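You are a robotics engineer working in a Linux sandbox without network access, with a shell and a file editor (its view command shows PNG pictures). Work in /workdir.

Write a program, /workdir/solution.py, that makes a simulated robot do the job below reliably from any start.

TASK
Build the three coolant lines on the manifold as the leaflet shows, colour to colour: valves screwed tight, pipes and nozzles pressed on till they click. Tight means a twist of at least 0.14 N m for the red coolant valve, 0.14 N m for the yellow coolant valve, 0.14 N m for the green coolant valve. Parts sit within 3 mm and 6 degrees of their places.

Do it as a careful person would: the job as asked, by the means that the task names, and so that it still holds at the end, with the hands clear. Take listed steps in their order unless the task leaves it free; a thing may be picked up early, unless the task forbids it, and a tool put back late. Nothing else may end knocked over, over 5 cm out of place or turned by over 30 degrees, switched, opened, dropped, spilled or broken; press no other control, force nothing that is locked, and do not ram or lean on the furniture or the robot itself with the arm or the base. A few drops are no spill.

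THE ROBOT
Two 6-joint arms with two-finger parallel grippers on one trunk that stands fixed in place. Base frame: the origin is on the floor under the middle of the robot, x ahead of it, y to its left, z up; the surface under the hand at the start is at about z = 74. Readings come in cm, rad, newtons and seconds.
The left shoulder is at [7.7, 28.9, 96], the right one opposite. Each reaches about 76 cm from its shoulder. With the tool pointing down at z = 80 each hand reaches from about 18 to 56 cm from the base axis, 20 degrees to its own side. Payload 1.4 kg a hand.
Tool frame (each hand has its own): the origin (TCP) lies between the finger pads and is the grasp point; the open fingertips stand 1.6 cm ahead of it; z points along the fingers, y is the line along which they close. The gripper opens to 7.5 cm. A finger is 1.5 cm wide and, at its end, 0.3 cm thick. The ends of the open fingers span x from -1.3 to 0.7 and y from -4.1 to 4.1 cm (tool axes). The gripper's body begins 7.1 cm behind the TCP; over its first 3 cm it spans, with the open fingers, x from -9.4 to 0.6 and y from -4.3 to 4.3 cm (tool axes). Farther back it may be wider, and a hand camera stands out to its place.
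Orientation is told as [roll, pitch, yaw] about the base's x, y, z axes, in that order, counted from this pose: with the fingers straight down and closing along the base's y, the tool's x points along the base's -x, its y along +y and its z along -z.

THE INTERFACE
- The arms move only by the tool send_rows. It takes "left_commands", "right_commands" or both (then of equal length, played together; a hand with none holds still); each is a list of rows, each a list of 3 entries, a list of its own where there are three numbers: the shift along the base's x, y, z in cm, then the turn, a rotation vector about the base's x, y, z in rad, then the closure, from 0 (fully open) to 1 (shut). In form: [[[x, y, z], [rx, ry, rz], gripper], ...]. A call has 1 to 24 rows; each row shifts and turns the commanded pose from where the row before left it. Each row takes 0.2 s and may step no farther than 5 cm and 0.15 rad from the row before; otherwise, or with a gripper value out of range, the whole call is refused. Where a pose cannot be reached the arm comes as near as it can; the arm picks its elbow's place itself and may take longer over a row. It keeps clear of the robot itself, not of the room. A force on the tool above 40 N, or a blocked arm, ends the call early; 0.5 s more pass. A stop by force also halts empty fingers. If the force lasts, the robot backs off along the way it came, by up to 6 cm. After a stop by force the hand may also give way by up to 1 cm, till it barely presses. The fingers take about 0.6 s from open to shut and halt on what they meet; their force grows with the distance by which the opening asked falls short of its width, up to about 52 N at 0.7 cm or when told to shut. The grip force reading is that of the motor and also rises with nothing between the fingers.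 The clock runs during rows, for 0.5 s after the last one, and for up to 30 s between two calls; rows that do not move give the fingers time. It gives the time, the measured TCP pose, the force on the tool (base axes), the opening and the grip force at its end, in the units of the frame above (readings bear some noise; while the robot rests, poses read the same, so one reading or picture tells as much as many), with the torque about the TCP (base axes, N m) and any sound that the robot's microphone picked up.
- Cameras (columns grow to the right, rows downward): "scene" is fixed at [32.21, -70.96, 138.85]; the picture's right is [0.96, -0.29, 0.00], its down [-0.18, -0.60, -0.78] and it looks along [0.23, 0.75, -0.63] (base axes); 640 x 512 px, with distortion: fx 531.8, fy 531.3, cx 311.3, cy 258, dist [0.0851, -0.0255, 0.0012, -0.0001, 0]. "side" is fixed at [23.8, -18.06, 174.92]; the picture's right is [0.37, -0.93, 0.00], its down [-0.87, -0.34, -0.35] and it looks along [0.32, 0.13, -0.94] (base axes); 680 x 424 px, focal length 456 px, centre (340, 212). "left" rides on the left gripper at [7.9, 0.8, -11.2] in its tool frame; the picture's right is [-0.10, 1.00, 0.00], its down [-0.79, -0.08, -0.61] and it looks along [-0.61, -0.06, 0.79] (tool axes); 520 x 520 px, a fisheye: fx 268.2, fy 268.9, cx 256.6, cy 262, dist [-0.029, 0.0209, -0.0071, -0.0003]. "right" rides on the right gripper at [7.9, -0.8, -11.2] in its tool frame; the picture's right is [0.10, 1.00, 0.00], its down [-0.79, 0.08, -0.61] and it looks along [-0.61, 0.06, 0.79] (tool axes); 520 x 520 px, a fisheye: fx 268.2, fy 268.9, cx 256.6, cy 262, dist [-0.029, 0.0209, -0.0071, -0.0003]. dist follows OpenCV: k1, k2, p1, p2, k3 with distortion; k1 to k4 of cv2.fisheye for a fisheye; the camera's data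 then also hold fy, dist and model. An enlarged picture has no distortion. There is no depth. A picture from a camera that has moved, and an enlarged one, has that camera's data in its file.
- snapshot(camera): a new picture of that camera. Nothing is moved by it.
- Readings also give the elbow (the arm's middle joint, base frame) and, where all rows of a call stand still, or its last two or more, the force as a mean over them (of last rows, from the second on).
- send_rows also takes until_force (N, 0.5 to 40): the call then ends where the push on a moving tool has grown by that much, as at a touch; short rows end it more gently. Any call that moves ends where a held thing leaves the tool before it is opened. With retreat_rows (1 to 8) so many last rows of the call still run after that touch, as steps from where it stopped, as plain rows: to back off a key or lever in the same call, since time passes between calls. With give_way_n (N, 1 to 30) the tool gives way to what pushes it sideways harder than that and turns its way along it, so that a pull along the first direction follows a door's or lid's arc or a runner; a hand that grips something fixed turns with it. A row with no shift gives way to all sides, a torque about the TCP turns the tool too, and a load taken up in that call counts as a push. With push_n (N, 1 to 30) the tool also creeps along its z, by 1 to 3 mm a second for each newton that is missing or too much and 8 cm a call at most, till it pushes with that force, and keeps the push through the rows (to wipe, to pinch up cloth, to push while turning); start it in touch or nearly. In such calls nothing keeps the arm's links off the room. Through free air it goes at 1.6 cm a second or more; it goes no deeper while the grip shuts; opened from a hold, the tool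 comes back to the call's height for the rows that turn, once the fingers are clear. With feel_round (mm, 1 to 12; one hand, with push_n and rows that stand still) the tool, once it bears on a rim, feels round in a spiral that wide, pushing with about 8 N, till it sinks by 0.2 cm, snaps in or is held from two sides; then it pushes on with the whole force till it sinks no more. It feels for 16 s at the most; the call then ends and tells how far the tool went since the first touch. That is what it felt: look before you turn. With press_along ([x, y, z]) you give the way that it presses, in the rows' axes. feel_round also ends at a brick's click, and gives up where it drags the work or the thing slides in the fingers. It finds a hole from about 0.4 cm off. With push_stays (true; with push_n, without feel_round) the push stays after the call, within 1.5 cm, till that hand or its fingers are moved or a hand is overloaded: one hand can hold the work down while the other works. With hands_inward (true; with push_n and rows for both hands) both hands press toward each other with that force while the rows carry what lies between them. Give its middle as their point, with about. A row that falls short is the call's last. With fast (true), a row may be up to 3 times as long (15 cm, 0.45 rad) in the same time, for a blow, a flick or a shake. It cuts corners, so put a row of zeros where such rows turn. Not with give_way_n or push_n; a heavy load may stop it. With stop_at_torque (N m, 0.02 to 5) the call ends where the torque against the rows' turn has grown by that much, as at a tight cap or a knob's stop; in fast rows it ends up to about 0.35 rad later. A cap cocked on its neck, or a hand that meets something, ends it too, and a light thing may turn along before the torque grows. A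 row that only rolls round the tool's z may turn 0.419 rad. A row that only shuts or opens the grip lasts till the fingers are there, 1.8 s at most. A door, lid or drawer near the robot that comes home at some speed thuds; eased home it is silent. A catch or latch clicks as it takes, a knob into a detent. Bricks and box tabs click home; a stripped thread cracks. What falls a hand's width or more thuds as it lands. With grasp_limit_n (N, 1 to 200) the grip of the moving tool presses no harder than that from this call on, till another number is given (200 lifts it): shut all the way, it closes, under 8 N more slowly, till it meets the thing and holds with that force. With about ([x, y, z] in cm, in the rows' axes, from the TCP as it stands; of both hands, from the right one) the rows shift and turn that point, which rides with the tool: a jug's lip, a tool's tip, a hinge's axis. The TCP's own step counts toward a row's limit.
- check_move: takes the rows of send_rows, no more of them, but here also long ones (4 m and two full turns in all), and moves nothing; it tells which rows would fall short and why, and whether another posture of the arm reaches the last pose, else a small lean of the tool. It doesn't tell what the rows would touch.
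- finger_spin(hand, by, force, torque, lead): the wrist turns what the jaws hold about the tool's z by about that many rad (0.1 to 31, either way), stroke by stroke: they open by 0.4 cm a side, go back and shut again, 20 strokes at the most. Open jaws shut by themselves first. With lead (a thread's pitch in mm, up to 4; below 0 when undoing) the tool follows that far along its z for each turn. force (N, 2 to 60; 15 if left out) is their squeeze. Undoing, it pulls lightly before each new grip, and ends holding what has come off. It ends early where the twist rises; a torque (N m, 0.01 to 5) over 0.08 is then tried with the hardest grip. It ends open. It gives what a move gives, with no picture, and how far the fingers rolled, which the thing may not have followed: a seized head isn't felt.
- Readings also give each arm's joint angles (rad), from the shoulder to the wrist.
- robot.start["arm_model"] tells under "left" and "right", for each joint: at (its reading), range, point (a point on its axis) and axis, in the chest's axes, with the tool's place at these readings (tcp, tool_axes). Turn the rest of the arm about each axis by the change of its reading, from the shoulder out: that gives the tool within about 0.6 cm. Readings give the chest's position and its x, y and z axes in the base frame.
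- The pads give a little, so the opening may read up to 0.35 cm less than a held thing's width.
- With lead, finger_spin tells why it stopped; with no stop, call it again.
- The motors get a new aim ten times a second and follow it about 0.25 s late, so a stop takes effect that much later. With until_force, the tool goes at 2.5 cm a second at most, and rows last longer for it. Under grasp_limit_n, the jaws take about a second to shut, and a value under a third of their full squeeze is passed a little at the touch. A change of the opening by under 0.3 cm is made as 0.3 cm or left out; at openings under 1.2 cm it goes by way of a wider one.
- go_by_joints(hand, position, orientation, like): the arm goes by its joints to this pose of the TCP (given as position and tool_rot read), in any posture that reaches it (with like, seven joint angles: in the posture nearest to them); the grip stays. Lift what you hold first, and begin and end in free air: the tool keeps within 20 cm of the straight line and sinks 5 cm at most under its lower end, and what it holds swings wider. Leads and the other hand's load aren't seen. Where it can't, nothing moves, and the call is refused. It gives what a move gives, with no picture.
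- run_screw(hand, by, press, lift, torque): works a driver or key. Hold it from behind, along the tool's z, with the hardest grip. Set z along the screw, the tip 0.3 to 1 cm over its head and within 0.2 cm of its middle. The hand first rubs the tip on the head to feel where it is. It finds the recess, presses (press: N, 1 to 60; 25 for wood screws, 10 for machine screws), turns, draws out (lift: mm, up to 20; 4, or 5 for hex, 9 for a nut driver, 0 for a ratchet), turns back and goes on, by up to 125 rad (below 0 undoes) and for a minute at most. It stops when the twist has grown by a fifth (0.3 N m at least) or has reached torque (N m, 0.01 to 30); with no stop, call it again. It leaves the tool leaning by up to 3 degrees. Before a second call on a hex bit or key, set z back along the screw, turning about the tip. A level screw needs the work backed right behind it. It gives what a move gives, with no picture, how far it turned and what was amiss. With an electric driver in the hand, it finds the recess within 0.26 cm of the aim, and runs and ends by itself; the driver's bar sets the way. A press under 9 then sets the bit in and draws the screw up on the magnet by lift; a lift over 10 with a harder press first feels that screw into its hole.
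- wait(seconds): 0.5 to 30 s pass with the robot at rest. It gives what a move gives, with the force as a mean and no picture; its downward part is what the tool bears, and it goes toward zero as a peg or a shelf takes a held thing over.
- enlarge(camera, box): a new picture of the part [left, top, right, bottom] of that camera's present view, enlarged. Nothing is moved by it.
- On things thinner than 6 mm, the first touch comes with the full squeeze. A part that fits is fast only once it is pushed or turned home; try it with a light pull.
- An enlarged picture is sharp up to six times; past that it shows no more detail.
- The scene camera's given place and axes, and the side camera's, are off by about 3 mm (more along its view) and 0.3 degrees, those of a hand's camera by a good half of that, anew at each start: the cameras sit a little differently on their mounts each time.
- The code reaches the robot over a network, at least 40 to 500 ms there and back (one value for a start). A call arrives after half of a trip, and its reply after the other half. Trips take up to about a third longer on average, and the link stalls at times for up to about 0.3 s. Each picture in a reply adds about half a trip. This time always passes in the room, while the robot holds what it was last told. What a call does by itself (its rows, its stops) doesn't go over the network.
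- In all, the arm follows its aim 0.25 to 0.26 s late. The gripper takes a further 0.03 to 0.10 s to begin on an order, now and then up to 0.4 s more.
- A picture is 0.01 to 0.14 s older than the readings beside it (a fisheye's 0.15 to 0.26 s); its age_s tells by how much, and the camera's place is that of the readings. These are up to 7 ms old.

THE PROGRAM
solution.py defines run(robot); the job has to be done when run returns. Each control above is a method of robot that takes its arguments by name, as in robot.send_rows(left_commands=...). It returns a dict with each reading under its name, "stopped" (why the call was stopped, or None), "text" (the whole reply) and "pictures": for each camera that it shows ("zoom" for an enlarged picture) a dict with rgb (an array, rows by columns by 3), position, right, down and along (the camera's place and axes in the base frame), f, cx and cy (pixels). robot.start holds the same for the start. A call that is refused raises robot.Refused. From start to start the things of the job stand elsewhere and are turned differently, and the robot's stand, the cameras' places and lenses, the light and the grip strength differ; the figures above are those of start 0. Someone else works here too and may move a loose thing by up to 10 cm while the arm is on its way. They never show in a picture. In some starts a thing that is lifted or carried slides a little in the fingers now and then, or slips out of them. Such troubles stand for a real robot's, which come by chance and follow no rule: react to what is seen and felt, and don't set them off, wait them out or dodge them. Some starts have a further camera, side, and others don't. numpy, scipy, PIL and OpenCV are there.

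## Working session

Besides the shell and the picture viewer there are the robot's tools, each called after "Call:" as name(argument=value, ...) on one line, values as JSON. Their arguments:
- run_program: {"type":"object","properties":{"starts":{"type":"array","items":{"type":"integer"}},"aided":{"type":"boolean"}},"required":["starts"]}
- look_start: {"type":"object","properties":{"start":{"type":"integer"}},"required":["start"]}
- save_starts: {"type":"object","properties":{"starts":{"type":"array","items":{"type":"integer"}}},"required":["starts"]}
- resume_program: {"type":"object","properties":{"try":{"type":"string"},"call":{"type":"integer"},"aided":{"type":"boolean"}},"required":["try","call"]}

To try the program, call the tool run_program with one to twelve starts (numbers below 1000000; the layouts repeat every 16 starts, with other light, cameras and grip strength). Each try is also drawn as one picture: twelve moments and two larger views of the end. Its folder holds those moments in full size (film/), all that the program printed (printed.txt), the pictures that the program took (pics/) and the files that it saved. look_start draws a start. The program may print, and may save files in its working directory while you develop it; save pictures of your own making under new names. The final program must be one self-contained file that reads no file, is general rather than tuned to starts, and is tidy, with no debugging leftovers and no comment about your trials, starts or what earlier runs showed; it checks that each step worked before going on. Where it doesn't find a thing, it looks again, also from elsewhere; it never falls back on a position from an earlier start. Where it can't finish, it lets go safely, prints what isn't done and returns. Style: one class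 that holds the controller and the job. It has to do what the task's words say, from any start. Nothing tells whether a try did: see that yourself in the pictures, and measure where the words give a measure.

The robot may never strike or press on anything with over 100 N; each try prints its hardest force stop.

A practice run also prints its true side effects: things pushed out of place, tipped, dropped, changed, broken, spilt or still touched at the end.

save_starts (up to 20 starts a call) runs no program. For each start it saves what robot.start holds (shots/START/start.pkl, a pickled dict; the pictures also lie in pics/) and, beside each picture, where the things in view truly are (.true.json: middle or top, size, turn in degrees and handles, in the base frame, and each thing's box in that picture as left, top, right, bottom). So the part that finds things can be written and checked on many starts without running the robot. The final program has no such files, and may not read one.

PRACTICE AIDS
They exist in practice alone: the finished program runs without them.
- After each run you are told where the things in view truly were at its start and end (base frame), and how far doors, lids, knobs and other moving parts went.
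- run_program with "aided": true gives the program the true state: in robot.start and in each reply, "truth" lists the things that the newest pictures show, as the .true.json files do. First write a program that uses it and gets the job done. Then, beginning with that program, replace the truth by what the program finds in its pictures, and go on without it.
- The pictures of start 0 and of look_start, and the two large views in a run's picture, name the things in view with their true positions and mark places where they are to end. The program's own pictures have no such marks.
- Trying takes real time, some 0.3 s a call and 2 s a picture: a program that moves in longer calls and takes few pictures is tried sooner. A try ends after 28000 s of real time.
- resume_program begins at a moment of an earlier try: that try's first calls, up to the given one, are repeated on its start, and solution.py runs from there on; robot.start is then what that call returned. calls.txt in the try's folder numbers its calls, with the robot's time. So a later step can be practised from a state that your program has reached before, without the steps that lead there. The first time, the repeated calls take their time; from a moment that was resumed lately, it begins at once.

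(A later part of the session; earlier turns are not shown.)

```bash
cd /workdir/dev; cat src/a_geo.py src/b_models.py
```

```text
"""Builds the three coolant lines on the manifold: valves first, then pipes, then nozzles.

Lengths are in cm. Poses are 4x4 matrices in the bench frame: its origin lies on the table under
the middle port, x points to the leaflet, y to the red port and z up. A part's own z runs from its
foot (thread or socket) to its top. A twist is a shift followed by a rotation vector.
"""
from contextlib import contextmanager, suppress
from functools import partial
from itertools import product
from types import SimpleNamespace as Record

import cv2
import numpy as np
from scipy.linalg import block_diag
from scipy.ndimage import distance_transform_edt, gaussian_filter1d
from scipy.spatial.distance import cdist
from scipy.spatial.transform import Rotation

X, Y, Z = np.eye(3)
DEG = np.pi / 180


# ---------------------------------------------------------------- poses

def turn(vector):
    vector = np.array(vector, float)
    return Rotation.from_rotvec(vector.reshape(-1, 3)).as_matrix().reshape(vector.shape + (3,))


def spin(axis, angle):
    return turn(np.multiply.outer(angle, axis))


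def pose(rotation=np.eye(3), place=(0, 0, 0)):
    rotation, place = np.asarray(rotation), np.asarray(place)
    result = np.zeros(np.broadcast_shapes(rotation.shape[:-2], place.shape[:-1]) + (4, 4))
    result[..., :3, :3], result[..., :3, 3], result[..., 3, 3] = rotation, place, 1
    return result


def inverse(frame):
    return np.linalg.inv(frame)


def carry(frame, points):
    """Points given in a frame (or in each of a stack of frames), in the frame's parent."""
    points = np.asarray(points, float)
    shift = frame[..., :3, 3] if points.ndim == 1 else frame[..., None, :3, 3]
    return points @ np.swapaxes(frame[..., :3, :3], -1, -2) + shift


def moved(frame, twist, pivot=None):
    """The frame turned about the pivot (its own origin if none is given) and shifted."""
    rotation, place = turn(twist[..., 3:]), frame[..., :3, 3]
    if pivot is not None:
        place = pivot + (rotation @ (place - pivot)[..., None])[..., 0]
    return pose(rotation @ frame[..., :3, :3], place + twist[..., :3])


def shifted(frame, shift):
    return pose(frame[..., :3, :3], frame[..., :3, 3] + shift)


def twist_between(start, end):
    rotation = Rotation.from_matrix(end[:3, :3] @ start[:3, :3].T)
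    return np.r_[end[:3, 3] - start[:3, 3], rotation.as_rotvec()]


def length(vectors):
    return np.linalg.norm(vectors, axis=-1)


def unit(vectors):
    return vectors / (length(vectors)[..., None] + 1e-12)


def angle_between(a, b):
    return np.arctan2(length(np.cross(a, b)), np.sum(a * b, -1))


def aligning(a, b):
    """The least rotation that takes direction a to direction b."""
    return turn(unit(np.cross(a, b)) * angle_between(a, b)[..., None])


def wrapped(angle):
    return (angle + np.pi) % (2 * np.pi) - np.pi


def circle(radius, height=0.0, count=32):
    angles = np.arange(count) * 2 * np.pi / count + np.pi / 2
    return np.c_[radius * np.cos(angles), radius * np.sin(angles), np.full(count, height)]


def corners(low, high):
    return np.array(list(product(*zip(low, high))), float)


def box_distance(points, low, high):
    beyond = np.maximum(np.subtract(low, points), points - high)
    return length(np.maximum(beyond, 0)) + np.minimum(beyond.max(-1), 0)


def among(thing, things):
    return int(any(thing is other for other in things))


def longest_run(flags):
    """The indices of the longest unbroken run of true flags round a circle."""
    twice = np.tile(flags, 2)
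    runs = np.split(np.arange(len(twice)), np.flatnonzero(np.diff(twice)) + 1)
    return max((run for run in runs if twice[run[0]]), key=len, default=np.zeros(0, int))[:len(flags)] % len(flags)


def ensure(condition, trouble):
    if not condition:
        raise RuntimeError(trouble)


# ---------------------------------------------------------------- the things, as measured

TABLE_HEIGHT = 74.0
TABLE = ((-36, -61, -5), (42.5, 61, 0))
PORT_HEIGHT = 4.2
PORTS = {'red': np.array([0, 7.5, PORT_HEIGHT]), 'yellow': np.array([0, 0, PORT_HEIGHT]),
         'green': np.array([0, -7.5, PORT_HEIGHT])}
BAR = ((-2, -11.25, 0), (2, 11.25, PORT_HEIGHT))
PLATE = ((-3.75, -13, 0), (3.75, 13, 0.7))
BARB = ((2, -4.5, 1.4), (5.2, -2.3, 3.5))
VALVE_RACK = ((-0.85, 16.55, 0), (5.85, 36.45, 1.7))
PIPE_RACK = ((-0.85, -36.45, 0), (5.85, -16.55, 0.7))
RACK_HOLES = [np.array([2.5, y, 1.7]) for y in (19.9, 26.5, 33.1)]
RACK_PEGS = [np.array([2.5, y, 0.7]) for y in (-19.9, -26.5, -33.1)]
FIXTURES = [BAR, PLATE, BARB, VALVE_RACK, PIPE_RACK]
LEAFLET = np.array([[0, -21, 0], [0, 21, 0], [13.5, 21, 26.5], [13.5, -21, 26.5]])
LEAFLET_DEPTH = 19.3
KINDS = ('valve', 'pipe', 'nozzle')
THREAD_LENGTH = 1.1
THREAD_LEFT = 0.4
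SOCKET_DEPTH = 1.3
TWIST = 0.26
SWEEP_OPENING = 5.8
MAP_STEP = 0.04
LEVER = ((-0.2, 1.52, 2.0), (0.2, 2.05, 3.95))


def part_shape(pieces, extras=(), height=1.2, slope=0.0):
    """A part made of convex turned pieces, each a paint and a list of (height, radius). It lies
    with its middle at this height and its axis at this slope. Its map gives the distance from it
    by height and radius."""
    solids = [(paint, np.vstack([circle(r, z) for z, r in outline])) for paint, outline in pieces]
    profile = np.array([point for _, outline in pieces for point in outline])
    z, r = np.mgrid[-4:profile[-1, 0] + 4:MAP_STEP, 0:6:MAP_STEP]
    inside = np.zeros(z.shape, bool)
    for _, outline in pieces:
        inside |= r <= np.interp(z, *np.transpose(outline), left=-1, right=-1)
    distances = (distance_transform_edt(~inside) - distance_transform_edt(inside)) * MAP_STEP
    heights = np.linspace(0.4, profile[-1, 0] - 0.4, int(profile[-1, 0] / 0.7))
    radii = np.interp(heights, z[:, 0], (inside * r).max(1))
    return Record(solids=solids + list(extras), length=profile[-1, 0], height=height, slope=slope,
                  map=distances, heights=heights, radii=radii)


def ball(top):
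    return [(top - drop, np.sqrt(0.82 ** 2 - (drop - 0.65) ** 2))
            for drop in (1.3, 1.1, 0.85, 0.65, 0.45, 0.2, 0)]


def valve_shape():
    pieces = [('own', [(0, 0.55), (0.1, 0.62), (1.1, 0.62)]),
              ('own', [(1.1, 1.18), (4.1, 1.18), (4.25, 1.06)]), ('own', ball(5.6))]
    hexagon = np.vstack([circle(1.385, z, 6) for z in (1.1, 1.8)])
    stem = circle(0.45, 0, 12)[:, [0, 2, 1]] + [0, 0, 2.95]
    return part_shape(pieces, [('own', hexagon), ('black', corners(*LEVER)),
                               ('black', np.vstack([stem + Y, stem + 1.5 * Y]))])


def pipe_shape(beads):
    pieces = [('own', [(0, 1.2), (1.4, 1.2)]), ('grey', [(1.4, 1.2), (2.35, 0.72)])]
    for z in 2.0 * np.arange(1, beads + 1):
        pieces.append(('grey', [(z + 0.35, 1.19), (z + 1.35, 1.19), (z + 2.35, 0.68)]))
    z = 2.0 * beads + 2
    return part_shape(pieces + [('grey', [(z + 0.35, 1.19), (z + 1.35, 1.19)]), ('grey', ball(z + 2.7))])


def nozzle_shape(waist, tip, height, slope):
    return part_shape([('own', [(0, 1.2), (1.43, 1.2), waist]), ('own', [waist] + tip)], (), height, slope)


# In the order of mounting: the lowest first, so that none stands in the hand's way to the next.
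SHAPES = {
    ('red', 'valve'): valve_shape(),
    ('green', 'valve'): valve_shape(),
    ('yellow', 'valve'): valve_shape(),
    ('red', 'pipe'): pipe_shape(2),
    ('green', 'pipe'): pipe_shape(3),
    ('yellow', 'pipe'): pipe_shape(4),
    ('red', 'nozzle'): nozzle_shape((2.7, 0.55), [(5.0, 0.28)], 0.9, -14 * DEG),
    ('green', 'nozzle'): nozzle_shape((2.1, 0.86), [(3.45, 1.5), (3.8, 1.5)], 1.4, 5 * DEG),
    ('yellow', 'nozzle'): nozzle_shape((2.25, 0.9), [(3.4, 0.75)], 1.1, -12 * DEG),
}


def fixture_edges():
    """Points on the edges of the manifold and the racks, with what lies on their inner side."""
    edges = []

    def add(points, inward, face, tone, rim=False):
        for point, way in zip(points, np.broadcast_to(inward, points.shape)):
            edges.append((point, way, face, tone, rim))

    def rectangle(middle, u, v, tone, step, rim):
        for along, out in ((u, v), (u, -v), (v, u), (v, -u)):
            spots = np.linspace(-0.85, 0.85, max(2, round(2 * length(along) / step)))
            add(middle + out + np.outer(spots, along), -unit(out), unit(np.cross(u, v)), tone, rim)

    for colour, port in PORTS.items():
        add(port + circle(1.28, 0, 24), circle(1, 0, 24), Z, colour)
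        add(port + circle(1.78, 0, 24), -circle(1, 0, 24), Z, colour)
        rectangle(np.array([-2, port[1], 3.17]), 0.5 * Z, 1.4 * Y, colour, 0.5, False)
    for (low, high), tone in ((PLATE, 'blue'), (BAR, 'blue'), (VALVE_RACK, 'white'), (PIPE_RACK, 'white')):
        half = np.subtract(high, low) / 2
        rectangle(np.array(high) - half * [1, 1, 0], half[0] * X, half[1] * Y, tone, 1.2, True)
    for hole in RACK_HOLES:
        add(hole + circle(0.72, 0, 12), -circle(1, 0, 12), Z, 'grey')
    points, inward, faces, tones, rims = map(np.array, zip(*edges))
    return Record(points=points, inward=inward, faces=faces, tones=tones, rims=rims, holder=None)


FIXED = fixture_edges()
```

```bash
cd /workdir/dev; cat src/d_arm.py src/e_grips.py
```

```text
# ---------------------------------------------------------------- the arms
# Joint angles are counted alike for both arms: azimuth, shoulder, elbow, wrist pitch, wrist yaw
# and roll. With no roll, the hand's camera is on the side that faces the shoulder.

LINKS = (2.0, 26.4, 25.26, 7.4)
STRAIGHT_ELBOW = 0.24
TOOL = np.array([4.4, 0, 16.64])
LOWEST = np.array([-2.5, -1.53, 0.42, -1.53, -1.45, -2.05])
HIGHEST = np.array([2.5, 2.05, 3.05, 1.53, 1.45, 2.05])
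DEAD_BAND = np.array([0.26, 0.9, 0.55, 0.52, 0.48, 0.4]) * DEG
STIFFNESS = np.array([80, 80, 80, 10, 10, 10]) * 100.0
ROW_GRAIN = np.repeat([0.01, 0.01 * DEG], 3)
PLAY = np.array([0.16, 0.05, 0.05, 0.06, 0.1, 0.08]) * DEG
FULL_OPENING = 7.5
ROBOT_BOXES = [((-40, -43, 72), (17, 43, 90)), ((-40, -14, 72), (12, 14, 160))]
LOCAL_ERROR = spread_of(0.06, 0.15 * DEG)


def chain(root, joints):
    """Points on the six joints' axes, those axes, and the tool's pose."""
    azimuth, shoulder, elbow, pitch, yaw, roll = np.moveaxis(joints, -1, 0)
    base = root[:3, :3] @ spin(Z, azimuth)
    upper, fore, wrist = (base @ spin(Y, angle) for angle in (
        shoulder, shoulder + elbow - STRAIGHT_ELBOW, shoulder + elbow + pitch))
    tool = wrist @ spin(X, yaw) @ spin(Z, roll)
    ways = np.stack([base[..., 0], base[..., 0], upper[..., 2], fore[..., 2], wrist[..., 2], wrist[..., 2]], -2)
    points = root[:3, 3] + np.cumsum(ways * np.r_[0, LINKS, 0][:, None], -2)
    axes = np.stack([base[..., 2], base[..., 1], base[..., 1], base[..., 1], wrist[..., 0], tool[..., 2]], -2)
    return Record(points=points, axes=axes, tool=pose(tool, points[..., 5, :] + tool @ TOOL))


def solve_joints(root, tool):
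    """The joint angles for a pose. Beyond reach, the elbow's angle runs on past straight."""
    local = inverse(root) @ tool
    wrist = carry(local, -TOOL)
    azimuth = np.arctan2(wrist[..., 1], wrist[..., 0])
    rest = spin(Z, -azimuth) @ local[..., :3, :3]
    pitch = wrapped(np.arctan2(rest[..., 0, 2], rest[..., 2, 2]) - 2.4) + 2.4
    out = length(wrist[..., :2]) - LINKS[0] - LINKS[3] * np.sin(pitch)
    up = wrist[..., 2] - LINKS[3] * np.cos(pitch)
    cosine = (out ** 2 + up ** 2 - LINKS[1] ** 2 - LINKS[2] ** 2) / (2 * LINKS[1] * LINKS[2])
    bend = np.arccos(np.clip(cosine, -1, 1)) - np.maximum(cosine - 1, 0)
    shoulder = np.arctan2(out, up) - np.arctan2(LINKS[2] * np.sin(bend), LINKS[1] + LINKS[2] * np.cos(bend))
    elbow = bend + STRAIGHT_ELBOW
    return np.stack([azimuth, shoulder, elbow, pitch - shoulder - elbow, -np.arcsin(np.clip(rest[..., 1, 2], -1, 1)),
                     np.arctan2(rest[..., 1, 0], rest[..., 1, 1])], -1)


def leeway(joints):
    """How far the joints are from their nearest limit; below zero they are beyond it."""
    return np.minimum(joints - LOWEST, HIGHEST - joints).min(-1)


def jacobian(links):
    shifts = np.cross(links.axes, links.tool[..., None, :3, 3] - links.points)
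    return np.swapaxes(np.concatenate([shifts, links.axes], -1), -1, -2)


def lead_for(links, force, point):
    """How far the soft joints' commands have to be ahead of them to exert this force at the point."""
    return np.sum(np.cross(point[..., None, :] - links.points, force) * links.axes, -1) / STIFFNESS


def error_modes(links):
    """The twists of the hand from each cause of error, at its usual size: offsets of the joints,
    their sag under the hand's weight, and misplaced mounts at the base and at the tool."""
    joints, rotation = jacobian(links), links.tool[..., :3, :3]
    weight = carry(links.tool, [-4.4, 0, -12])[..., None, :] - links.points
    load = np.sum(np.cross(weight, -Z) * links.axes, -1)[..., None, :] / 30
    lever = np.swapaxes(np.cross(np.eye(3), links.tool[..., None, :3, 3] - links.points[..., :1, :]), -1, -2)
    none, same = np.zeros_like(rotation), np.zeros_like(rotation) + np.eye(3)
    base = np.block([[0.5 * same, 0.4 * DEG * lever], [none, 0.4 * DEG * same]])
    tool = np.block([[0.2 * rotation, none], [none, 0.3 * DEG * rotation]])
    sag = (joints * load)[..., 1:5] * np.array([0.7, 0.7, 2.5, 2.5]) * DEG
    return np.concatenate([joints * np.array([0.7, 1, 1, 2, 2, 2]) * DEG, sag, base, tool], -1)


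def nearness(joints, others):
    return np.exp(-np.sum((joints[..., None, :] - others) ** 2, -1) / 0.4)


def new_errors():
    return Record(joints=np.zeros((0, 6)), modes=np.zeros((0, 22)), twists=np.zeros(0), noises=[],
                  inverse=np.zeros((0, 0)), weights=np.zeros(0))


def learn_error(errors, joints, links, twist, noise):
    """Adds a sighting to the Gaussian process that tells how the hand lies off its readings."""
    errors.joints, errors.modes = np.vstack([errors.joints, joints]), np.vstack([errors.modes, error_modes(links)])
    errors.twists, errors.noises = np.r_[errors.twists, twist], errors.noises + [noise]
    local = np.kron(nearness(errors.joints, errors.joints), LOCAL_ERROR)
    errors.inverse = np.linalg.inv(errors.modes @ errors.modes.T + local + block_diag(*errors.noises))
    errors.weights = errors.inverse @ errors.twists


def hand_error(errors, joints, links):
    return (error_modes(links) @ (errors.modes.T @ errors.weights)
            + nearness(joints, errors.joints) @ errors.weights.reshape(-1, 6) @ LOCAL_ERROR)


def hand_spread(errors, joints, links):
    modes = error_modes(links)
    shared = modes @ errors.modes.T + np.kron(nearness(joints, errors.joints), LOCAL_ERROR)
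    return modes @ modes.T + LOCAL_ERROR - shared @ errors.inverse @ shared.T


def hand_at(arm, joints):
    """Where the hand truly is at these joint angles."""
    links = chain(arm.root, joints)
    return moved(links.tool, hand_error(arm.errors, joints, links))


def joints_for(arm, hand):
    """The joint angles that truly bring the hand to this pose."""
    joints = solve_joints(arm.root, hand)
    for _ in range(3):
        joints = solve_joints(arm.root, moved(hand, -hand_error(arm.errors, joints, chain(arm.root, joints))))
    return joints


def finger_balls():
    """Balls (x, y, z, radius) that fill the finger on the tool's +y side when it is shut."""
    balls = []
    for z in (1.45, 1.0, 0.5, 0, -0.7, -1.5, -2.4, -3.4, -4.4, -5.4, -6.3):
        radius = np.interp(z, (-6.2, -1.5, 1.45), (1.15, 0.45, 0.15))
        back = np.interp(z, (-6, -5.3, -4, -2, 0, 1.6), (-9.4, -8, -5.2, -3.2, -1.3, -0.2))
        count = 1 + int(np.ceil((0.7 - back - 2 * radius) / max(0.6, 1.8 * radius)))
        balls += [(x, radius, z, radius) for x in np.linspace(back + radius, 0.7 - radius, count)]
    return np.array(balls)


FINGER = finger_balls()
FINGERTIP = np.array([0.25, 0, 1.45])
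PALM = np.array([(x, y, -8.3, 1.5) for x in (-8.2, -5.7, -3.1, -0.6) for y in (-3.2, -1.1, 1.1, 3.2)]
                + [(-4.4, 0, z, 3.5) for z in (-11.5, -14, -16.6, -19)]
                + [(x, 0, -12.5, 1.1) for x in (0, 1.7, 3.4, 5.1, 6.8)]
                + [(8.7, y, -12.2, 2.1) for y in (-0.6, 0.6)])
PALM_FACE = np.array(list(product(np.linspace(-9.4, 0.7, 5), np.linspace(-4.5, 4.5, 9), (-6.9, -9, -12))))
HAND_HULL = np.array([(-1, 0, -2, 5), (-4.4, 0, -8, 7), (-4.4, 0, -15, 5), (6, 0, -12.3, 5)])


def hand_balls(opening):
    finger = FINGER + np.multiply.outer(opening, [0, 0.5, 0, 0])[..., None, :]
    return np.concatenate([finger, finger * [1, -1, 1, 1], np.broadcast_to(PALM, finger.shape[:-2] + PALM.shape)], -2)


def part_balls(part):
    balls = np.c_[np.outer(part.shape.heights, Z), part.shape.radii]
    lever = [(0, 1.7, z, 0.35) for z in (2.3, 3.0, 3.7)]
    return np.vstack([balls, lever]) if part.kind == 'valve' else balls


def carry_balls(frame, balls):
    points = carry(frame, balls[..., :3])
    return np.concatenate([points, np.broadcast_to(balls[..., 3:], points.shape[:-1] + (1,))], -1)


def part_balls_at(part):
    return carry_balls(part.frame, part_balls(part))


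def link_balls(links):
    shoulder, elbow, wrist, swivel = (links.points[..., i, None, :] for i in (1, 2, 3, 4))
    points = np.concatenate([shoulder + (elbow - shoulder) * np.linspace(0.4, 1, 4)[:, None],
                             elbow + (wrist - elbow) * np.linspace(0.2, 1, 5)[:, None],
                             swivel - links.axes[..., 4, None, :] * np.array([[2], [5]])], -2)
    radii = np.r_[[4.5] * 3, 5.5, [4.5] * 4, 5, 4.2, 4.2]
    return np.concatenate([points, np.broadcast_to(radii[:, None], points.shape[:-1] + (1,))], -1)


def part_distance(part, points):
    local = carry(inverse(part.frame), points)
    cells = np.stack([length(local[..., :2]), local[..., 2] + 4], -1) / MAP_STEP
    distance = sample(part.shape.map, cells)
    if part.kind == 'valve':
        distance = np.minimum(distance, box_distance(local, *LEVER))
        distance = np.minimum(distance, np.maximum(length(local[..., :2]) - 1.36, np.abs(local[..., 2] - 1.45) - 0.35))
    return distance


def leaflet_distance(frame, points):
    x, y, z = np.moveaxis(carry(inverse(frame), points), -1, 0)
    face = unit(LEAFLET[3] - LEAFLET[0])
    return np.max([z * face[0] - x * face[2], np.abs(y) - LEAFLET[1, 1], z - LEAFLET[2, 2],
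                   x - LEAFLET_DEPTH], axis=0) - 0.5


def gap_to(balls, distance, low, high):
    """For each set of balls, its least gap to a thing that lies within the box, up to 3 cm."""
    near = np.ones(balls.shape[:-1], bool)
    for axis in range(3):
        near &= np.abs(balls[..., axis] - (low[axis] + high[axis]) / 2) < balls[..., 3] + 3 + (high[axis] - low[axis]) / 2
    gaps = np.full(near.shape, 3.0)
    if near.any():
        gaps[near] = np.minimum(distance(balls[near][:, :3]) - balls[near][:, 3], 3)
    return gaps.min(-1)


def gap_to_part(balls, part):
    ends = carry(part.frame, [Z * 0, Z * part.shape.length])
    return gap_to(balls, partial(part_distance, part), ends.min(0) - 1.5, ends.max(0) + 1.5)


def gap_to_box(balls, low, high):
    return gap_to(balls, partial(box_distance, low=low, high=high), low, high)


def hidden_by(balls, eye, points):
    """Whether the balls lie in the way from the eye to each point."""
    ways, centres = unit(points - eye), balls[:, :3] - eye
    return (length(centres) ** 2 - (ways @ centres.T) ** 2 < balls[:, 3] ** 2).any(1)


def mask_balls(view, balls):
    """Marks as hidden what lies behind the balls."""
    ways = balls[:, :3] - view.frame[:3, 3]
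    across = unit(np.cross(ways, view.frame[:3, 1]))
    rims = np.stack([across, np.cross(unit(ways), across), unit(ways)], 1)
    ahead = (unit(ways) @ view.frame[:3, 2] > 0.4) & (length(ways) > 1.5 * balls[:, 3])
    for ball, rim in zip(balls[ahead], rims[ahead]):
        fill(view.hidden, project(view, ball[:3] + circle(ball[3] + 0.25, 0, 12) @ rim))


# ---------------------------------------------------------------- grips
# A grip is the tool's pose in the part's frame. Across the part it has a station (the height on
# the part), a slant (from the foot's direction to the fingers') and a depth (of the part's axis
# ahead of the TCP).

MOUNTING_GRIPS = {
    'valve': ((3.1, 3.5), (60, 52, 68, 75, 45)),
    'pipe': ((4.85, 2.85, 6.85), (70, 62, 78, 55, 86)),
    'nozzle': ((0.8,), (80, 72, 88, 64, 96)),
}
SLIDES = np.array([pose(spin(Y, angle * DEG), [x, 0, z]) for angle, x, z in
                   product(range(-45, 46, 15), np.arange(-1.5, 1.6, 0.5), np.arange(-1, 1.6, 0.5))])


def grip_across(station, slant, depth, roll):
    rotation = spin(Z, roll) @ spin(Y, np.pi - slant)
    return pose(rotation, np.multiply.outer(station, Z) - rotation[..., 2] * np.asarray(depth)[..., None])


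def rolls_for(part, tilts):
    """Directions round the part to come from, with a cost: from above if it lies, any if it stands."""
    down = -part.frame[2, :3]
    if abs(down[2]) > 0.8:
        rolls = np.arange(0, 360, 15) * DEG
        costs = np.zeros(len(rolls))
    else:
        tilts = np.array(tilts) * DEG
        rolls, costs = np.arctan2(down[1], down[0]) + tilts, 3 * np.abs(tilts)
    if part.kind == 'valve':
        costs = costs + 3 * np.minimum(np.abs(np.sin(rolls)), 0.2 + 0.5 * np.abs(np.cos(rolls)))
    return list(zip(rolls, costs))


def width_in(part, grips, margin):
    """The part's reach to either side of the jaws' middle, where fingers that are larger by the
    margin pass it."""
    x, y, z, radius = np.moveaxis(carry_balls(inverse(grips), part_balls(part)), -1, 0)
    reach = margin + 0.5 * radius
    passed = (x < 0.75 + reach) & (x > np.minimum(z, 1.6) * 0.9 - 1.5 - reach) & (z < 1.6 + reach)
    return np.array([np.max((y + radius) * passed, -1), np.max((radius - y) * passed, -1)])


def grips_from(part, choices):
    """Grips for rows of (station, slant, depth, roll, cost), each centred on the part's width."""
    station, slant, depth, roll, costs = np.transpose(choices)
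    grips = grip_across(station, slant, depth, roll)
    least, (ahead, behind), most = (width_in(part, grips, margin) for margin in (-0.25, 0, 0.25))
    doubts = (most - least).sum(0)
    return Record(poses=shifted(grips, grips[:, :3, 1] * (ahead - behind)[:, None] / 2), widths=ahead + behind,
                  doubts=doubts, costs=costs + doubts)


def mounting_grips(part, mount_costs):
    """Grips that the part can be mounted with, given the cost of that by station and slant."""
    return grips_from(part, [(station, slant * DEG, depth, roll, cost + extra + 0.8 * depth)
                             for (station, slant), cost in mount_costs.items()
                             for roll, extra in rolls_for(part, (0, -12, 12, -24, 24))
                             for depth in (0.2, 0.45, 0.7, 0.95)])


def moving_grips(part):
    """Any grips that the part can be moved with: across it or, if it is short, end to end."""
    top, half = part.shape.length, part.shape.length / 2
    stations = {'valve': (0.55, 1.5, 3.0, 3.6, top - 0.65), 'nozzle': (0.4, 0.8, half + 0.5, top - 0.5),
                'pipe': (0.7, 2.85, 4.85, top - 1.85, top - 0.65)}[part.kind]
    grips = grips_from(part, [(station, slant * DEG, depth, roll, extra + depth + abs(slant - 90) / 60
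                               + 0.2 * abs(station - half))
                              for station in stations for slant in range(30, 151, 10) for depth in (0.3, 0.7, 1.05)
                              for roll, extra in rolls_for(part, (0, -12, 12, -24, 24, -36, 36))])
    both = [grips, Record(**{**vars(grips), 'poses': grips.poses @ pose(spin(Z, np.pi))})]
    if top < 6:
        rotations = np.array([spin(Z, roll) @ spin(Y, np.pi / 2) @ spin(Z, side * np.pi / 2)
                              for roll, _ in rolls_for(part, range(-60, 61, 10)) for side in (-1, 1)])
        both += [Record(poses=pose(rotations, half * Z - depth * rotations[..., 2]),
                        widths=np.full(len(rotations), top), doubts=np.zeros(len(rotations)),
                        costs=np.full(len(rotations), 2.5 + depth))
                 for depth in (0.3, 0.7, 1.05)]
    return Record(**{key: np.concatenate([vars(each)[key] for each in both]) for key in vars(grips)})
```

```bash
cd /workdir/dev; cat src/f_job.py
```

```text
# ---------------------------------------------------------------- the job

class CoolantLines:
    """Finds the things, steers both arms and builds the three lines."""

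    def __init__(self, robot):
        self.robot = robot
        self.random = np.random.default_rng(1)
        self.bench = np.eye(4)
        self.leaflet = None
        self.lenses = {name: make_view(picture, given_pose(picture), name)
                       for name, picture in robot.start['pictures'].items()}
        self.parts = [Record(colour=colour, kind=kind, shape=shape, frame=None, holder=None, handy=False,
                             in_port=False, mounted=False, moves=0, misses=0, score=0)
                      for (colour, kind), shape in SHAPES.items()]
        self.foreseen = []
        self.clicked = self.moving = False
        self.arms = {name: self.new_arm(name) for name in ('right', 'left')}
        self.fixed_cameras = [name for name in ('side', 'scene') if name in self.lenses]
        self.read(robot.start)

    def new_arm(self, name):
        start = self.robot.start
        base = pose(place=np.array(start['arm_model'][name]['point'][0]) * [1, 1, 0] + start['chest position'] * Z)
        tool = self.tool_reading(start, name)
        return Record(name=name, base=base, root=base, command=tool, adrift=False, closure=0.0, held=None,
                      errors=new_errors(), mount=inverse(tool) @ self.lenses[name].frame, rest=None)

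    # ------------------------------------------------------------ readings and moves

    @staticmethod
    def tool_reading(reply, name):
        rotation = Rotation.from_euler('xyz', reply[name + '_tool_rot']).as_matrix() @ np.diag([-1, 1, -1])
        return pose(rotation, reply[name + '_position'])

    def read(self, reply):
        for name, arm in self.arms.items():
            arm.aim, arm.motors = solve_joints(arm.base, np.array([arm.command, self.tool_reading(reply, name)]))
            arm.joints = arm.motors - PLAY * np.clip((arm.aim - arm.motors) / DEAD_BAND, -1, 1)
            arm.hand = hand_at(arm, arm.joints)
            arm.opening = reply[name + '_grip_width']
            force = reply.get(name + '_mean force', reply[name + '_contact_force'])
            arm.load = (np.array([force, reply[name + '_ft_torque']]) @ self.bench[:3, :3]).ravel()
            if arm.held:
                arm.held.frame = arm.hand @ arm.grip
        self.clicked |= 'heard: snap' in reply.get('text', '')

    def send(self, arm, waypoints, **options):
        """Commands the arm through these joint angles. Tells whether the rows ran to their end."""
        aims, self.moving = self.rows_through(arm, waypoints), True
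        for first in range(0, len(aims), 24):
            command, rows = arm.command, []
            for aim in aims[first:first + 24]:
                step = twist_between(command, chain(arm.base, aim).tool)
                step /= max(1, length(step[:3]) / 4.9, length(step[3:]) / 0.148)
                step = np.round(step / ROW_GRAIN) * ROW_GRAIN
                command = moved(command, step)
                rows.append([step[:3].tolist(), step[3:].tolist(), arm.closure])
            reply = self.robot.send_rows(**{arm.name + '_commands': rows}, **options)
            arm.command = command
            if reply['stopped'] or 'out of reach' in reply['text']:
                arm.command, arm.adrift = self.tool_reading(reply, arm.name), True
            self.read(reply)
            if arm.held and (arm.opening < 0.3 or 'left the tool' in str(reply['stopped'])):
                arm.held.frame = arm.held.holder = arm.held = None
                ensure(False, 'it slipped out of the fingers')
            if reply['stopped']:
                return False
        return True

    def anchor(self, arm):
        """After a call that was cut short, sets the commanded pose to a known one again."""
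        if arm.adrift:
            reply = self.robot.wait(seconds=0.5)
            with suppress(self.robot.Refused):
                place, attitude, joints = (reply[f'{arm.name}_{key}'] for key in ('position', 'tool_rot', 'joint angles'))
                arm.command = self.tool_reading(reply, arm.name)
                reply = self.robot.go_by_joints(hand=arm.name, position=place, orientation=attitude, like=joints)
                arm.adrift = False
            self.read(reply)

    @staticmethod
    def rows_through(arm, waypoints):
        """Joint angles from the present aim through the waypoints, in steps that a row may take."""
        aims, last = [], arm.aim
        for waypoint in waypoints:
            tools = chain(arm.base, np.linspace(last, waypoint, 41)).tool
            shifts = length(np.diff(tools[:, :3, 3], axis=0))
            turns = length(np.diff(tools[:, :3, :3], axis=0).reshape(-1, 9)) / np.sqrt(2)
            run = np.r_[0, np.cumsum(np.maximum(shifts / 4.5, turns / 0.135) + 1e-6)]
            shares = np.interp(np.linspace(0, run[-1], 1 + int(np.ceil(run[-1]))), run, np.linspace(0, 1, 41))
            aims += list(last + np.outer(shares[1:], waypoint - last))
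            last = waypoint
        return np.array(aims)

    def travel(self, arm, goal):
        """Takes the arm round the things to these joint angles. Tells whether it got there."""
        for _ in range(2):
            self.anchor(arm)
            route = self.route(arm, goal)
            if route is None:
                return False
            if self.send(arm, [*route, goal, goal, goal]):
                return True
        return False

    def follow(self, arm, hands, force=np.zeros(3), free=False, **options):
        """Leads the hand through these poses, each joint's command being ahead by its friction and
        by what this force takes. A hand that is in free air is anchored first."""
        if free:
            self.anchor(arm)
        path = np.vstack([arm.joints, joints_for(arm, np.array(hands))])
        lead, aims = arm.aim - arm.joints, []
        for k in range(1, len(path)):
            way = path[min(k + 2, len(path) - 1)] - path[k - 1]
            turning = (np.abs(way) > 0.05 * DEG) & (way * lead < 0.5 * DEAD_BAND * np.abs(way))
            lead = np.where(turning, np.sign(way) * (0.8 * DEAD_BAND + PLAY), lead)
            aims.append(path[k] + lead)
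        links = chain(arm.root, path[1:])
        aims = aims + lead_for(links, force, links.tool[:, :3, 3])
        return self.send(arm, np.clip(aims, LOWEST - [0, 0, 0.1, 0, 0, 0], HIGHEST), **options)

    def glide(self, arm, goal, step=1.5, **options):
        """Moves the hand straight to this pose, by this many cm a row."""
        twist = twist_between(arm.hand, goal)
        count = int(np.ceil(max(length(twist[:3]), 12 * length(twist[3:]), 1e-3) / step))
        return self.follow(arm, moved(arm.hand, np.outer(np.arange(1, count + 1) / count, twist)), **options)

    def settle(self, arm, goal, tolerance=0.08):
        """Brings the hand to this pose through free air. Tells whether it is there."""
        for _ in range(5):
            self.glide(arm, goal, free=True)
            miss = twist_between(arm.hand, goal)
            if length(miss[:3]) < tolerance and length(miss[3:]) < 0.1 * tolerance:
                break
        return length(miss[:3]) < 3 * tolerance

    def set_jaws(self, arm, opening):
        arm.closure = float(np.clip(1 - opening / FULL_OPENING, 0, 1))
        self.send(arm, [arm.aim])

    # ------------------------------------------------------------ free room

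    def known_parts(self, *skipped):
        return [part for part in self.parts if part.frame is not None and not among(part, skipped)]

    @staticmethod
    def arm_balls(arm, joints, opening=None, hands=None):
        hands = hand_at(arm, joints) if hands is None else hands
        balls = [link_balls(chain(arm.root, joints)),
                 carry_balls(hands, hand_balls(arm.opening if opening is None else opening))]
        return np.concatenate(balls, -2)

    def room(self, arm, balls, *skipped, floor=True, now=False):
        """For each set of balls, the gap to the nearest thing, up to 3 cm. Unless this is asked
        for now, the other arm counts as parked."""
        gaps = [np.min(balls[..., 2] - balls[..., 3], -1) + 0.3] * floor + [gap_to_box(balls, *box) for box in FIXTURES]
        gaps += [gap_to_part(balls, part) for part in self.known_parts(arm.held, *skipped) + self.foreseen]
        if self.leaflet is not None:
            box = carry(self.leaflet, corners(LEAFLET[0], [LEAFLET_DEPTH, *LEAFLET[2, 1:]]))
            gaps.append(gap_to(balls, partial(leaflet_distance, self.leaflet), box.min(0), box.max(0)))
        outer = carry_balls(self.bench, balls[..., 4 * floor:, :])
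        gaps += [gap_to_box(outer, *box) for box in ROBOT_BOXES]
        for other in self.arms.values():
            if other is not arm:
                links = chain(other.root, other.joints if now or other.rest is None else other.rest)
                hull = np.vstack([link_balls(links), carry_balls(links.tool, HAND_HULL)])
                gaps.append(gap_to(balls, lambda points: np.min(cdist(points, hull[:, :3]) - hull[:, 3], 1),
                                   hull[:, :3].min(0) - 7, hull[:, :3].max(0) + 7))
        return np.min(gaps, axis=0)

    def arm_room(self, arm, joints):
        """The gap round the arm and what it holds at each of these joint angles."""
        hands = hand_at(arm, joints)
        balls = self.arm_balls(arm, joints, hands=hands)
        if arm.held:
            balls = np.concatenate([balls, carry_balls(hands @ arm.grip, part_balls(arm.held))], -2)
        return self.room(arm, balls, now=True)

    def route(self, arm, goal):
        """Waypoints to the goal that keep clear of everything, or None."""
        ends = np.array([arm.joints, goal])
        hands, tight = hand_at(arm, ends), self.arm_room(arm, ends) - 0.25
        inward = unit((arm.root[:3, 3] - hands[:, :3, 3]) * [1, 1, 0])
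        options = [ends[[0, 0, 1, 1]]]
        for spread in np.linspace(0.1, 1, 150):
            shifts = self.random.uniform(0, 25 * spread, (2, 2))
            via = solve_joints(arm.root, shifted(hands, shifts[:, :1] * Z + shifts[:, 1:] * inward))
            via = np.clip(via + self.random.normal(0, 0.25 * spread ** 2, (2, 6)), LOWEST + 0.1, HIGHEST - 0.1)
            options.append(np.vstack([ends[0], via, ends[1]]))
        options.sort(key=lambda points: length(np.diff(points, axis=0) * [3, 3, 2, 1, 1, 0.5]).sum())
        for points in options:
            path = np.vstack([np.linspace(a, b, 2 + int(length((b - a) * [20, 20, 15, 8, 8, 5])))
                              for a, b in zip(points, points[1:])])
            places = chain(arm.root, path).tool[:, :3, 3]
            needed = np.min(tight + 0.2 * length(places[:, None] - places[[0, -1]]), 1)
            if (self.arm_room(arm, path) >= np.minimum(needed, 2.0)).all():
                return np.array([b for a, b in zip(points, points[1:]) if np.abs(b - a).max() > 1e-6] or [goal])
        return None

    # ------------------------------------------------------------ looking

    def lens(self, camera):
        """The camera's lens at its present pose."""
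        lens = self.lenses[camera]
        if camera in self.arms:
            lens.frame = self.arms[camera].hand @ self.arms[camera].mount
        return lens

    def picture(self, camera, point=None, radius=7.0):
        """A new view, enlarged round the point if one is given; None if that is out of sight."""
        if self.moving:
            self.read(self.robot.wait(seconds=0.5))
        self.moving, lens = False, self.lens(camera)
        if point is None:
            picture = self.robot.snapshot(camera=camera)['pictures'][camera]
        else:
            centre, size = project(lens, point), np.array(lens.hidden.shape[::-1])
            if not in_sight(lens, centre):
                return None
            half = np.clip(radius * pixels_per_cm(lens, point), size.min() / 12, size.min() / 3) * size / size.min()
            centre = np.clip(centre, half, size - half)
            box = np.rint(np.r_[centre - half, centre + half]).astype(int).tolist()
            picture = self.robot.enlarge(camera=camera, box=box)['pictures']['zoom']
        view = make_view(picture, lens.frame, camera)
        self.mask_robot(view)
        return view

    def mask_robot(self, view):
        if view.camera not in self.arms:
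            fill_ahead(view, view.hidden, carry(inverse(self.bench), corners((0, -42, 74), (16, 42, 89))))
        for arm in self.arms.values():
            balls = self.arm_balls(arm, arm.joints, hands=arm.hand)
            if view.camera == arm.name:
                balls = balls[-len(hand_balls(0)):-len(PALM)]
                fill_ahead(view, view.hidden, carry(arm.hand, PALM_FACE))
            mask_balls(view, balls)

    def printed_areas(self, view):
        """Where the view shows the parts' colours on other things: rings, labels, barb and leaflet."""
        layer = np.zeros_like(view.hidden)
        patches = [corners(*BARB)]
        for colour, port in PORTS.items():
            patches += [port + circle(1.85), corners((-2, port[1] - 1.5, 2.6), (-2, port[1] + 1.5, 3.75))]
        if self.leaflet is not None:
            face = [np.linspace(a + 0.05 * (b - a), b, 12) for a, b in zip(np.linspace(*LEAFLET[:2], 12),
                                                                           np.linspace(*LEAFLET[:1:-1], 12))]
            patches.append(carry(self.leaflet, np.vstack(face)))
        for points in patches:
            fill_ahead(view, layer, points)
        return grown(layer, 1)

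    def measure(self, arm, views, bodies=(), freedoms=(), reach=0.5):
        """Fits the fixtures and these parts to the views and learns from it where the hand is."""
        links, pivot = chain(arm.root, arm.joints), arm.hand[:3, 3]
        spread = hand_spread(arm.errors, arm.joints, links) * 2 + spread_of(0.06, 0.15 * DEG)
        hand, own = Record(frame=arm.hand), [view for view in views if view.camera == arm.name]
        whole = freedom([hand] + own + [arm.held] * bool(arm.held), spread, pivot)
        slack = [freedom([view], spread_of(0.07, 0.04 * DEG), view.frame[:3, 3])
                 for view in views if view.camera != arm.name]
        doubt = np.sqrt(np.trace(spread[3:, 3:]))
        for rough in (doubt > 1.2 * DEG, True):
            if rough:
                twist = np.r_[0, 0, 0, rough_turn(own[0], self.known_parts(), np.clip(3 * doubt, 0.06, 0.16))]
                for thing in whole.things:
                    thing.frame = moved(thing.frame, twist, own[0].frame[:3, 3])
            adjust(views, [FIXED, *bodies], [whole, *freedoms, *slack], self.known_parts(), 1.0 if rough else reach)
            if rough or own[0].share > 0.35 or FIXED.share > 0.6:
                break
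        sure = own[0].share > 0.35 and (FIXED.found > 25 and FIXED.share > 0.4
                                        or any(body.share > 0.55 and not body.holder for body in bodies))
        if sure:
            information = np.linalg.inv(whole.left) - np.linalg.inv(spread)
            noise = np.linalg.inv(information + np.linalg.inv(spread_of(10, 1)))
            seen = noise @ np.linalg.solve(whole.left, twist_between(arm.hand, hand.frame))
            learn_error(arm.errors, arm.joints, links, twist_between(links.tool, arm.hand) + seen,
                        noise + spread_of(0.03, 0.05 * DEG))
        if arm.held:
            arm.grip = inverse(hand.frame) @ arm.held.frame
        arm.hand = hand_at(arm, arm.joints)
        if arm.held:
            arm.held.frame = arm.hand @ arm.grip
        return sure, hand.frame

    def find_bench(self):
        """Finds the manifold and fits the fixed cameras to it. Tells whether it was found."""
        views = [self.picture(camera) for camera in self.fixed_cameras]
        score, bench = max((find_ports(view, (45, 0), 55, TABLE_HEIGHT + PORT_HEIGHT, np.arange(-80, 81, 2) * DEG)
                            for view in views), key=lambda result: result[0])
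        if score < 0.1:
            return False
        self.place_robot(inverse(bench))
        for view in views:
            view.frame = self.lenses[view.camera].frame = inverse(bench) @ view.frame
        return True

    def fit_fixed_cameras(self):
        """Fits the fixed cameras, and the arms' bases along with them, to the fixtures."""
        views = [self.picture(camera) for camera in self.fixed_cameras]
        robot = Record(frame=inverse(self.bench))
        whole = freedom([robot] + views, spread_of([1, 1, 0.05], [1e-4, 1e-4, 2 * DEG]), np.zeros(3))
        mounts = [freedom([view], spread_of(0.4, 0.35 * DEG), view.frame[:3, 3]) for view in views]
        for view, mount in zip(views, mounts):
            mount.twist[3:] = rough_turn(view, [], 2.5 * DEG)
            view.frame = moved(view.frame, mount.twist)
        adjust(views, [FIXED], [whole] + mounts, [], 0.7)
        for view, mount in zip(views[:], mounts):
            self.lenses[view.camera].frame = view.frame
            close = self.close_views([view.camera], 2 * Z, 14)
            for things in (views, whole.things, mount.things):
                things += close
        adjust(views, [FIXED], [whole] + mounts, [], 0.3)
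        for view in views:
            self.lenses[view.camera].frame = view.frame
        self.place_robot(robot.frame)
        self.leaflet = find_leaflet(views[:len(mounts)])[1]

    def place_robot(self, frame):
        self.bench = inverse(frame)
        for arm in self.arms.values():
            arm.root = frame @ arm.base
            arm.hand = hand_at(arm, arm.joints)

    def park(self, arm):
        """Takes the arm to where it hides least of the table and is out of the other's way."""
        if arm.rest is None:
            outward = np.sign(arm.base[1, 3]) * np.arange(-30, 111, 10) * DEG
            choices = np.array([[azimuth, 0.05, 1.75, 1.25, 0, 0] for azimuth in outward])
            balls = self.arm_balls(arm, choices)
            table = np.array(list(product(range(-24, 22, 4), range(-44, 45, 4), [1])))
            costs = 3 * np.abs(outward) + 2 * np.maximum(45 - length(hand_at(arm, choices)[:, :2, 3]), 0)
            for camera in self.fixed_cameras:
                costs += [hidden_by(each, self.lenses[camera].frame[:3, 3], table).sum() for each in balls]
            arm.rest = choices[np.argmin(costs + 1000 * (self.room(arm, balls) < 2))]
        return np.abs(arm.joints - arm.rest).max() < 0.1 or self.travel(arm, arm.rest)

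    def take_turn(self, arm):
        """Gets the other arm out of this one's way."""
        ensure(not arm.held, 'the hand is not free')
        for other in self.arms.values():
            if other is not arm:
                self.park(other)

    def look_from(self, arm, point, distance=28.0, novelty=0.0):
        """Takes the hand's camera to a steep view of the point; with novelty, to a posture unlike
        those that it has been seen in. Tells whether it got there."""
        bearing = np.arctan2(*carry(inverse(arm.root), point)[1::-1])
        joints = self.random.uniform([bearing - 0.6, -0.3, 0.7, -0.6, -0.7, -1.6],
                                     [bearing + 0.6, 1.3, 2.3, 1.4, 0.7, 1.6], (6000, 6))
        hands = chain(arm.root, joints).tool
        eyes = hands @ arm.mount
        ways = point - eyes[:, :3, 3]
        costs = (4 * angle_between(ways, eyes[:, :3, 2] - 0.15 * eyes[:, :3, 1]) + 2 * angle_between(ways, -Z)
                 + np.abs(length(ways) - distance) / 8 + 0.3 * length(joints - arm.joints)
                 + 9 * (hands[:, 2, 3] < 12))
        if novelty and len(arm.errors.joints):
            costs -= novelty * np.min(length((joints[:, None] - arm.errors.joints) * [2, 2, 2, 1.5, 1.5, 0.7]), 1)
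        best = joints[np.argsort(costs)[:60]]
        return any(self.travel(arm, goal) for goal in best[self.arm_room(arm, best) > 2.5][:3])

    def calibrate(self, arm):
        """Looks at the manifold from several postures to learn where the hand truly is."""
        self.take_turn(arm)
        for _ in range(8):
            if len(arm.errors.joints) >= 3:
                return True
            if self.look_from(arm, self.random.uniform(-4, 4) * Y, 28, 1.5):
                self.measure(arm, [self.picture(arm.name)])
        return False

    def weigh_for(self, view, colour, others, border=0.1):
        """Weighs the view for this colour, leaving out prints and what the other parts account for."""
        unknown = self.printed_areas(view)
        for part in others:
            if part.colour == colour or part.frame[2, 2] > 0.8:
                unknown |= silhouette(view, part, border)
        weigh(view, colour, unknown)

    def loose_parts(self, colour):
        return [part for part in self.parts
                if part.colour == colour and not (part.mounted or part.holder or part.in_port)]

    def recognise(self, views, point, wanted):
        """Names and places the loose parts that the views show near the point: the wanted ones,
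        which are of one colour, and those of that colour that were last seen there."""
        colour = wanted[0].colour
        loose = [part for part in self.loose_parts(colour) if among(part, wanted) or
                 part.frame is not None and length(middle(part) - point) < 7]
        others, trials, tried = self.known_parts(*loose), [], []
        while loose:
            for view in views:
                self.weigh_for(view, colour, others)
            for view in views:
                for pixel in stains(view, 0.5):
                    spot = at_height(view, pixel, 1.5)
                    if length(spot - point) < 6 and all(seen is not view or length(spot - other) > 0.3 for seen, other in tried):
                        tried.append((view, spot))
                        trials += [(part, fitted(views, part, frame, others))
                                   for part in loose for frame in likely_poses(view, part, pixel)]
            part, best = max(trials, key=lambda trial: trial[1].score, default=(None, None))
            if not trials or best.score < 0.55:
                break
            part.frame, part.score = best.frame, best.score
            others, loose = others + [best], [other for other in loose if other is not part]
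            trials = [trial for trial in trials
                      if trial[0] is not part and gap_to_part(part_balls_at(trial[1]), best) > -0.5]

    def close_views(self, cameras, point, radius):
        return list(filter(None, [self.picture(camera, point, radius) for camera in cameras]))

    def missing(self, view, part):
        """Whether the part's place is unknown or the view shows that it is no longer there."""
        if part.frame is None:
            return True
        self.weigh_for(view, part.colour, self.known_parts(part))
        return likeness(view, part)[0] < -0.15 and in_sight(view, project(view, middle(part)))

    def search(self, camera):
        """Seeks the missing parts: enlarges each patch of their colours in the camera's view that
        no known part accounts for."""
        view = self.picture(camera)
        if camera in self.arms:
            self.measure(self.arms[camera], [view])
        cameras = [camera] + [other for other in self.fixed_cameras if other != camera]
        self.search_upright(cameras, [(part, peg) for part in self.parts if part.kind == 'pipe' for peg in RACK_PEGS])
        self.search_upright(cameras, [(part, self.seat(part) + 0.3 * Z) for part in self.parts if self.due(part)])
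        for colour in PORTS:
            visited = []
            for _ in range(6):
                wanted = [part for part in self.loose_parts(colour) if self.missing(view, part)]
                self.weigh_for(view, colour, self.known_parts(), 0.5)
                points = [at_height(view, pixel, 1.5) for pixel in stains(view, 0.4)]
                points = [point for point in points if all(length(point - other) > 3 for other in visited)]
                if not wanted or not points:
                    break
                visited.append(points[0])
                self.recognise(self.close_views(cameras, points[0], 10), points[0], wanted)

    def search_upright(self, cameras, choices):
        """Tries pairs of a part and a spot that it may stand on, and places the unknown parts that
        do, the likeliest first."""
        choices = [(part, spot) for part, spot in choices if part.frame is None]
        views = choices and self.close_views(cameras, np.mean([spot for _, spot in choices], 0) + 4 * Z, 13)
        while views and choices:
            others, trials = self.known_parts(), []
            for part, spot in choices:
                for view in views:
                    self.weigh_for(view, part.colour, others)
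                trials.append(fitted(views, part, pose(place=spot), others))
            best = int(np.argmax([trial.score for trial in trials]))
            if trials[best].score < 0.55:
                return
            part, taken = choices[best]
            part.frame, part.score = trials[best].frame, trials[best].score
            part.in_port = part.kind == 'valve'
            choices = [(other, spot) for other, spot in choices if other is not part and length(spot - taken) > 1]

    def search_table(self):
        for camera in self.fixed_cameras:
            self.search(camera)

    def survey(self, wanted):
        """Seeks the wanted parts, by the fixed cameras and then by the hands'. Tells whether all
        are found."""
        for arm in self.arms.values():
            self.park(arm)
        self.search_table()
        for x, y in ((6, 12), (6, -12), (8, 34), (8, -34), (-16, 22), (-16, -22), (-12, 45), (-12, -45), (-18, 0)):
            if all(part.frame is not None for part in wanted):
                return True
            point = np.array([x, y, 0.0])
            arm = min(self.arms.values(), key=lambda arm: length(arm.root[:3, 3] - point))
            self.take_turn(arm)
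            if self.look_from(arm, point, 34):
                self.search(arm.name)
        return all(part.frame is not None for part in wanted)

    def prepare(self):
        """Finds the manifold, with the arms swung aside if need be, then the hands and the parts."""
        for swings in range(4):
            if self.find_bench():
                break
            ensure(swings < 3, 'the manifold was not found')
            for arm in self.arms.values():
                self.send(arm, [arm.aim + np.sign(arm.base[1, 3]) * 0.75 * np.eye(6)[0]])
        for arm in self.arms.values():
            self.park(arm)
        self.fit_fixed_cameras()
        self.search_table()
        for arm in self.arms.values():
            ensure(self.calibrate(arm), f'the {arm.name} camera does not find the manifold')
        self.survey(self.parts)
```

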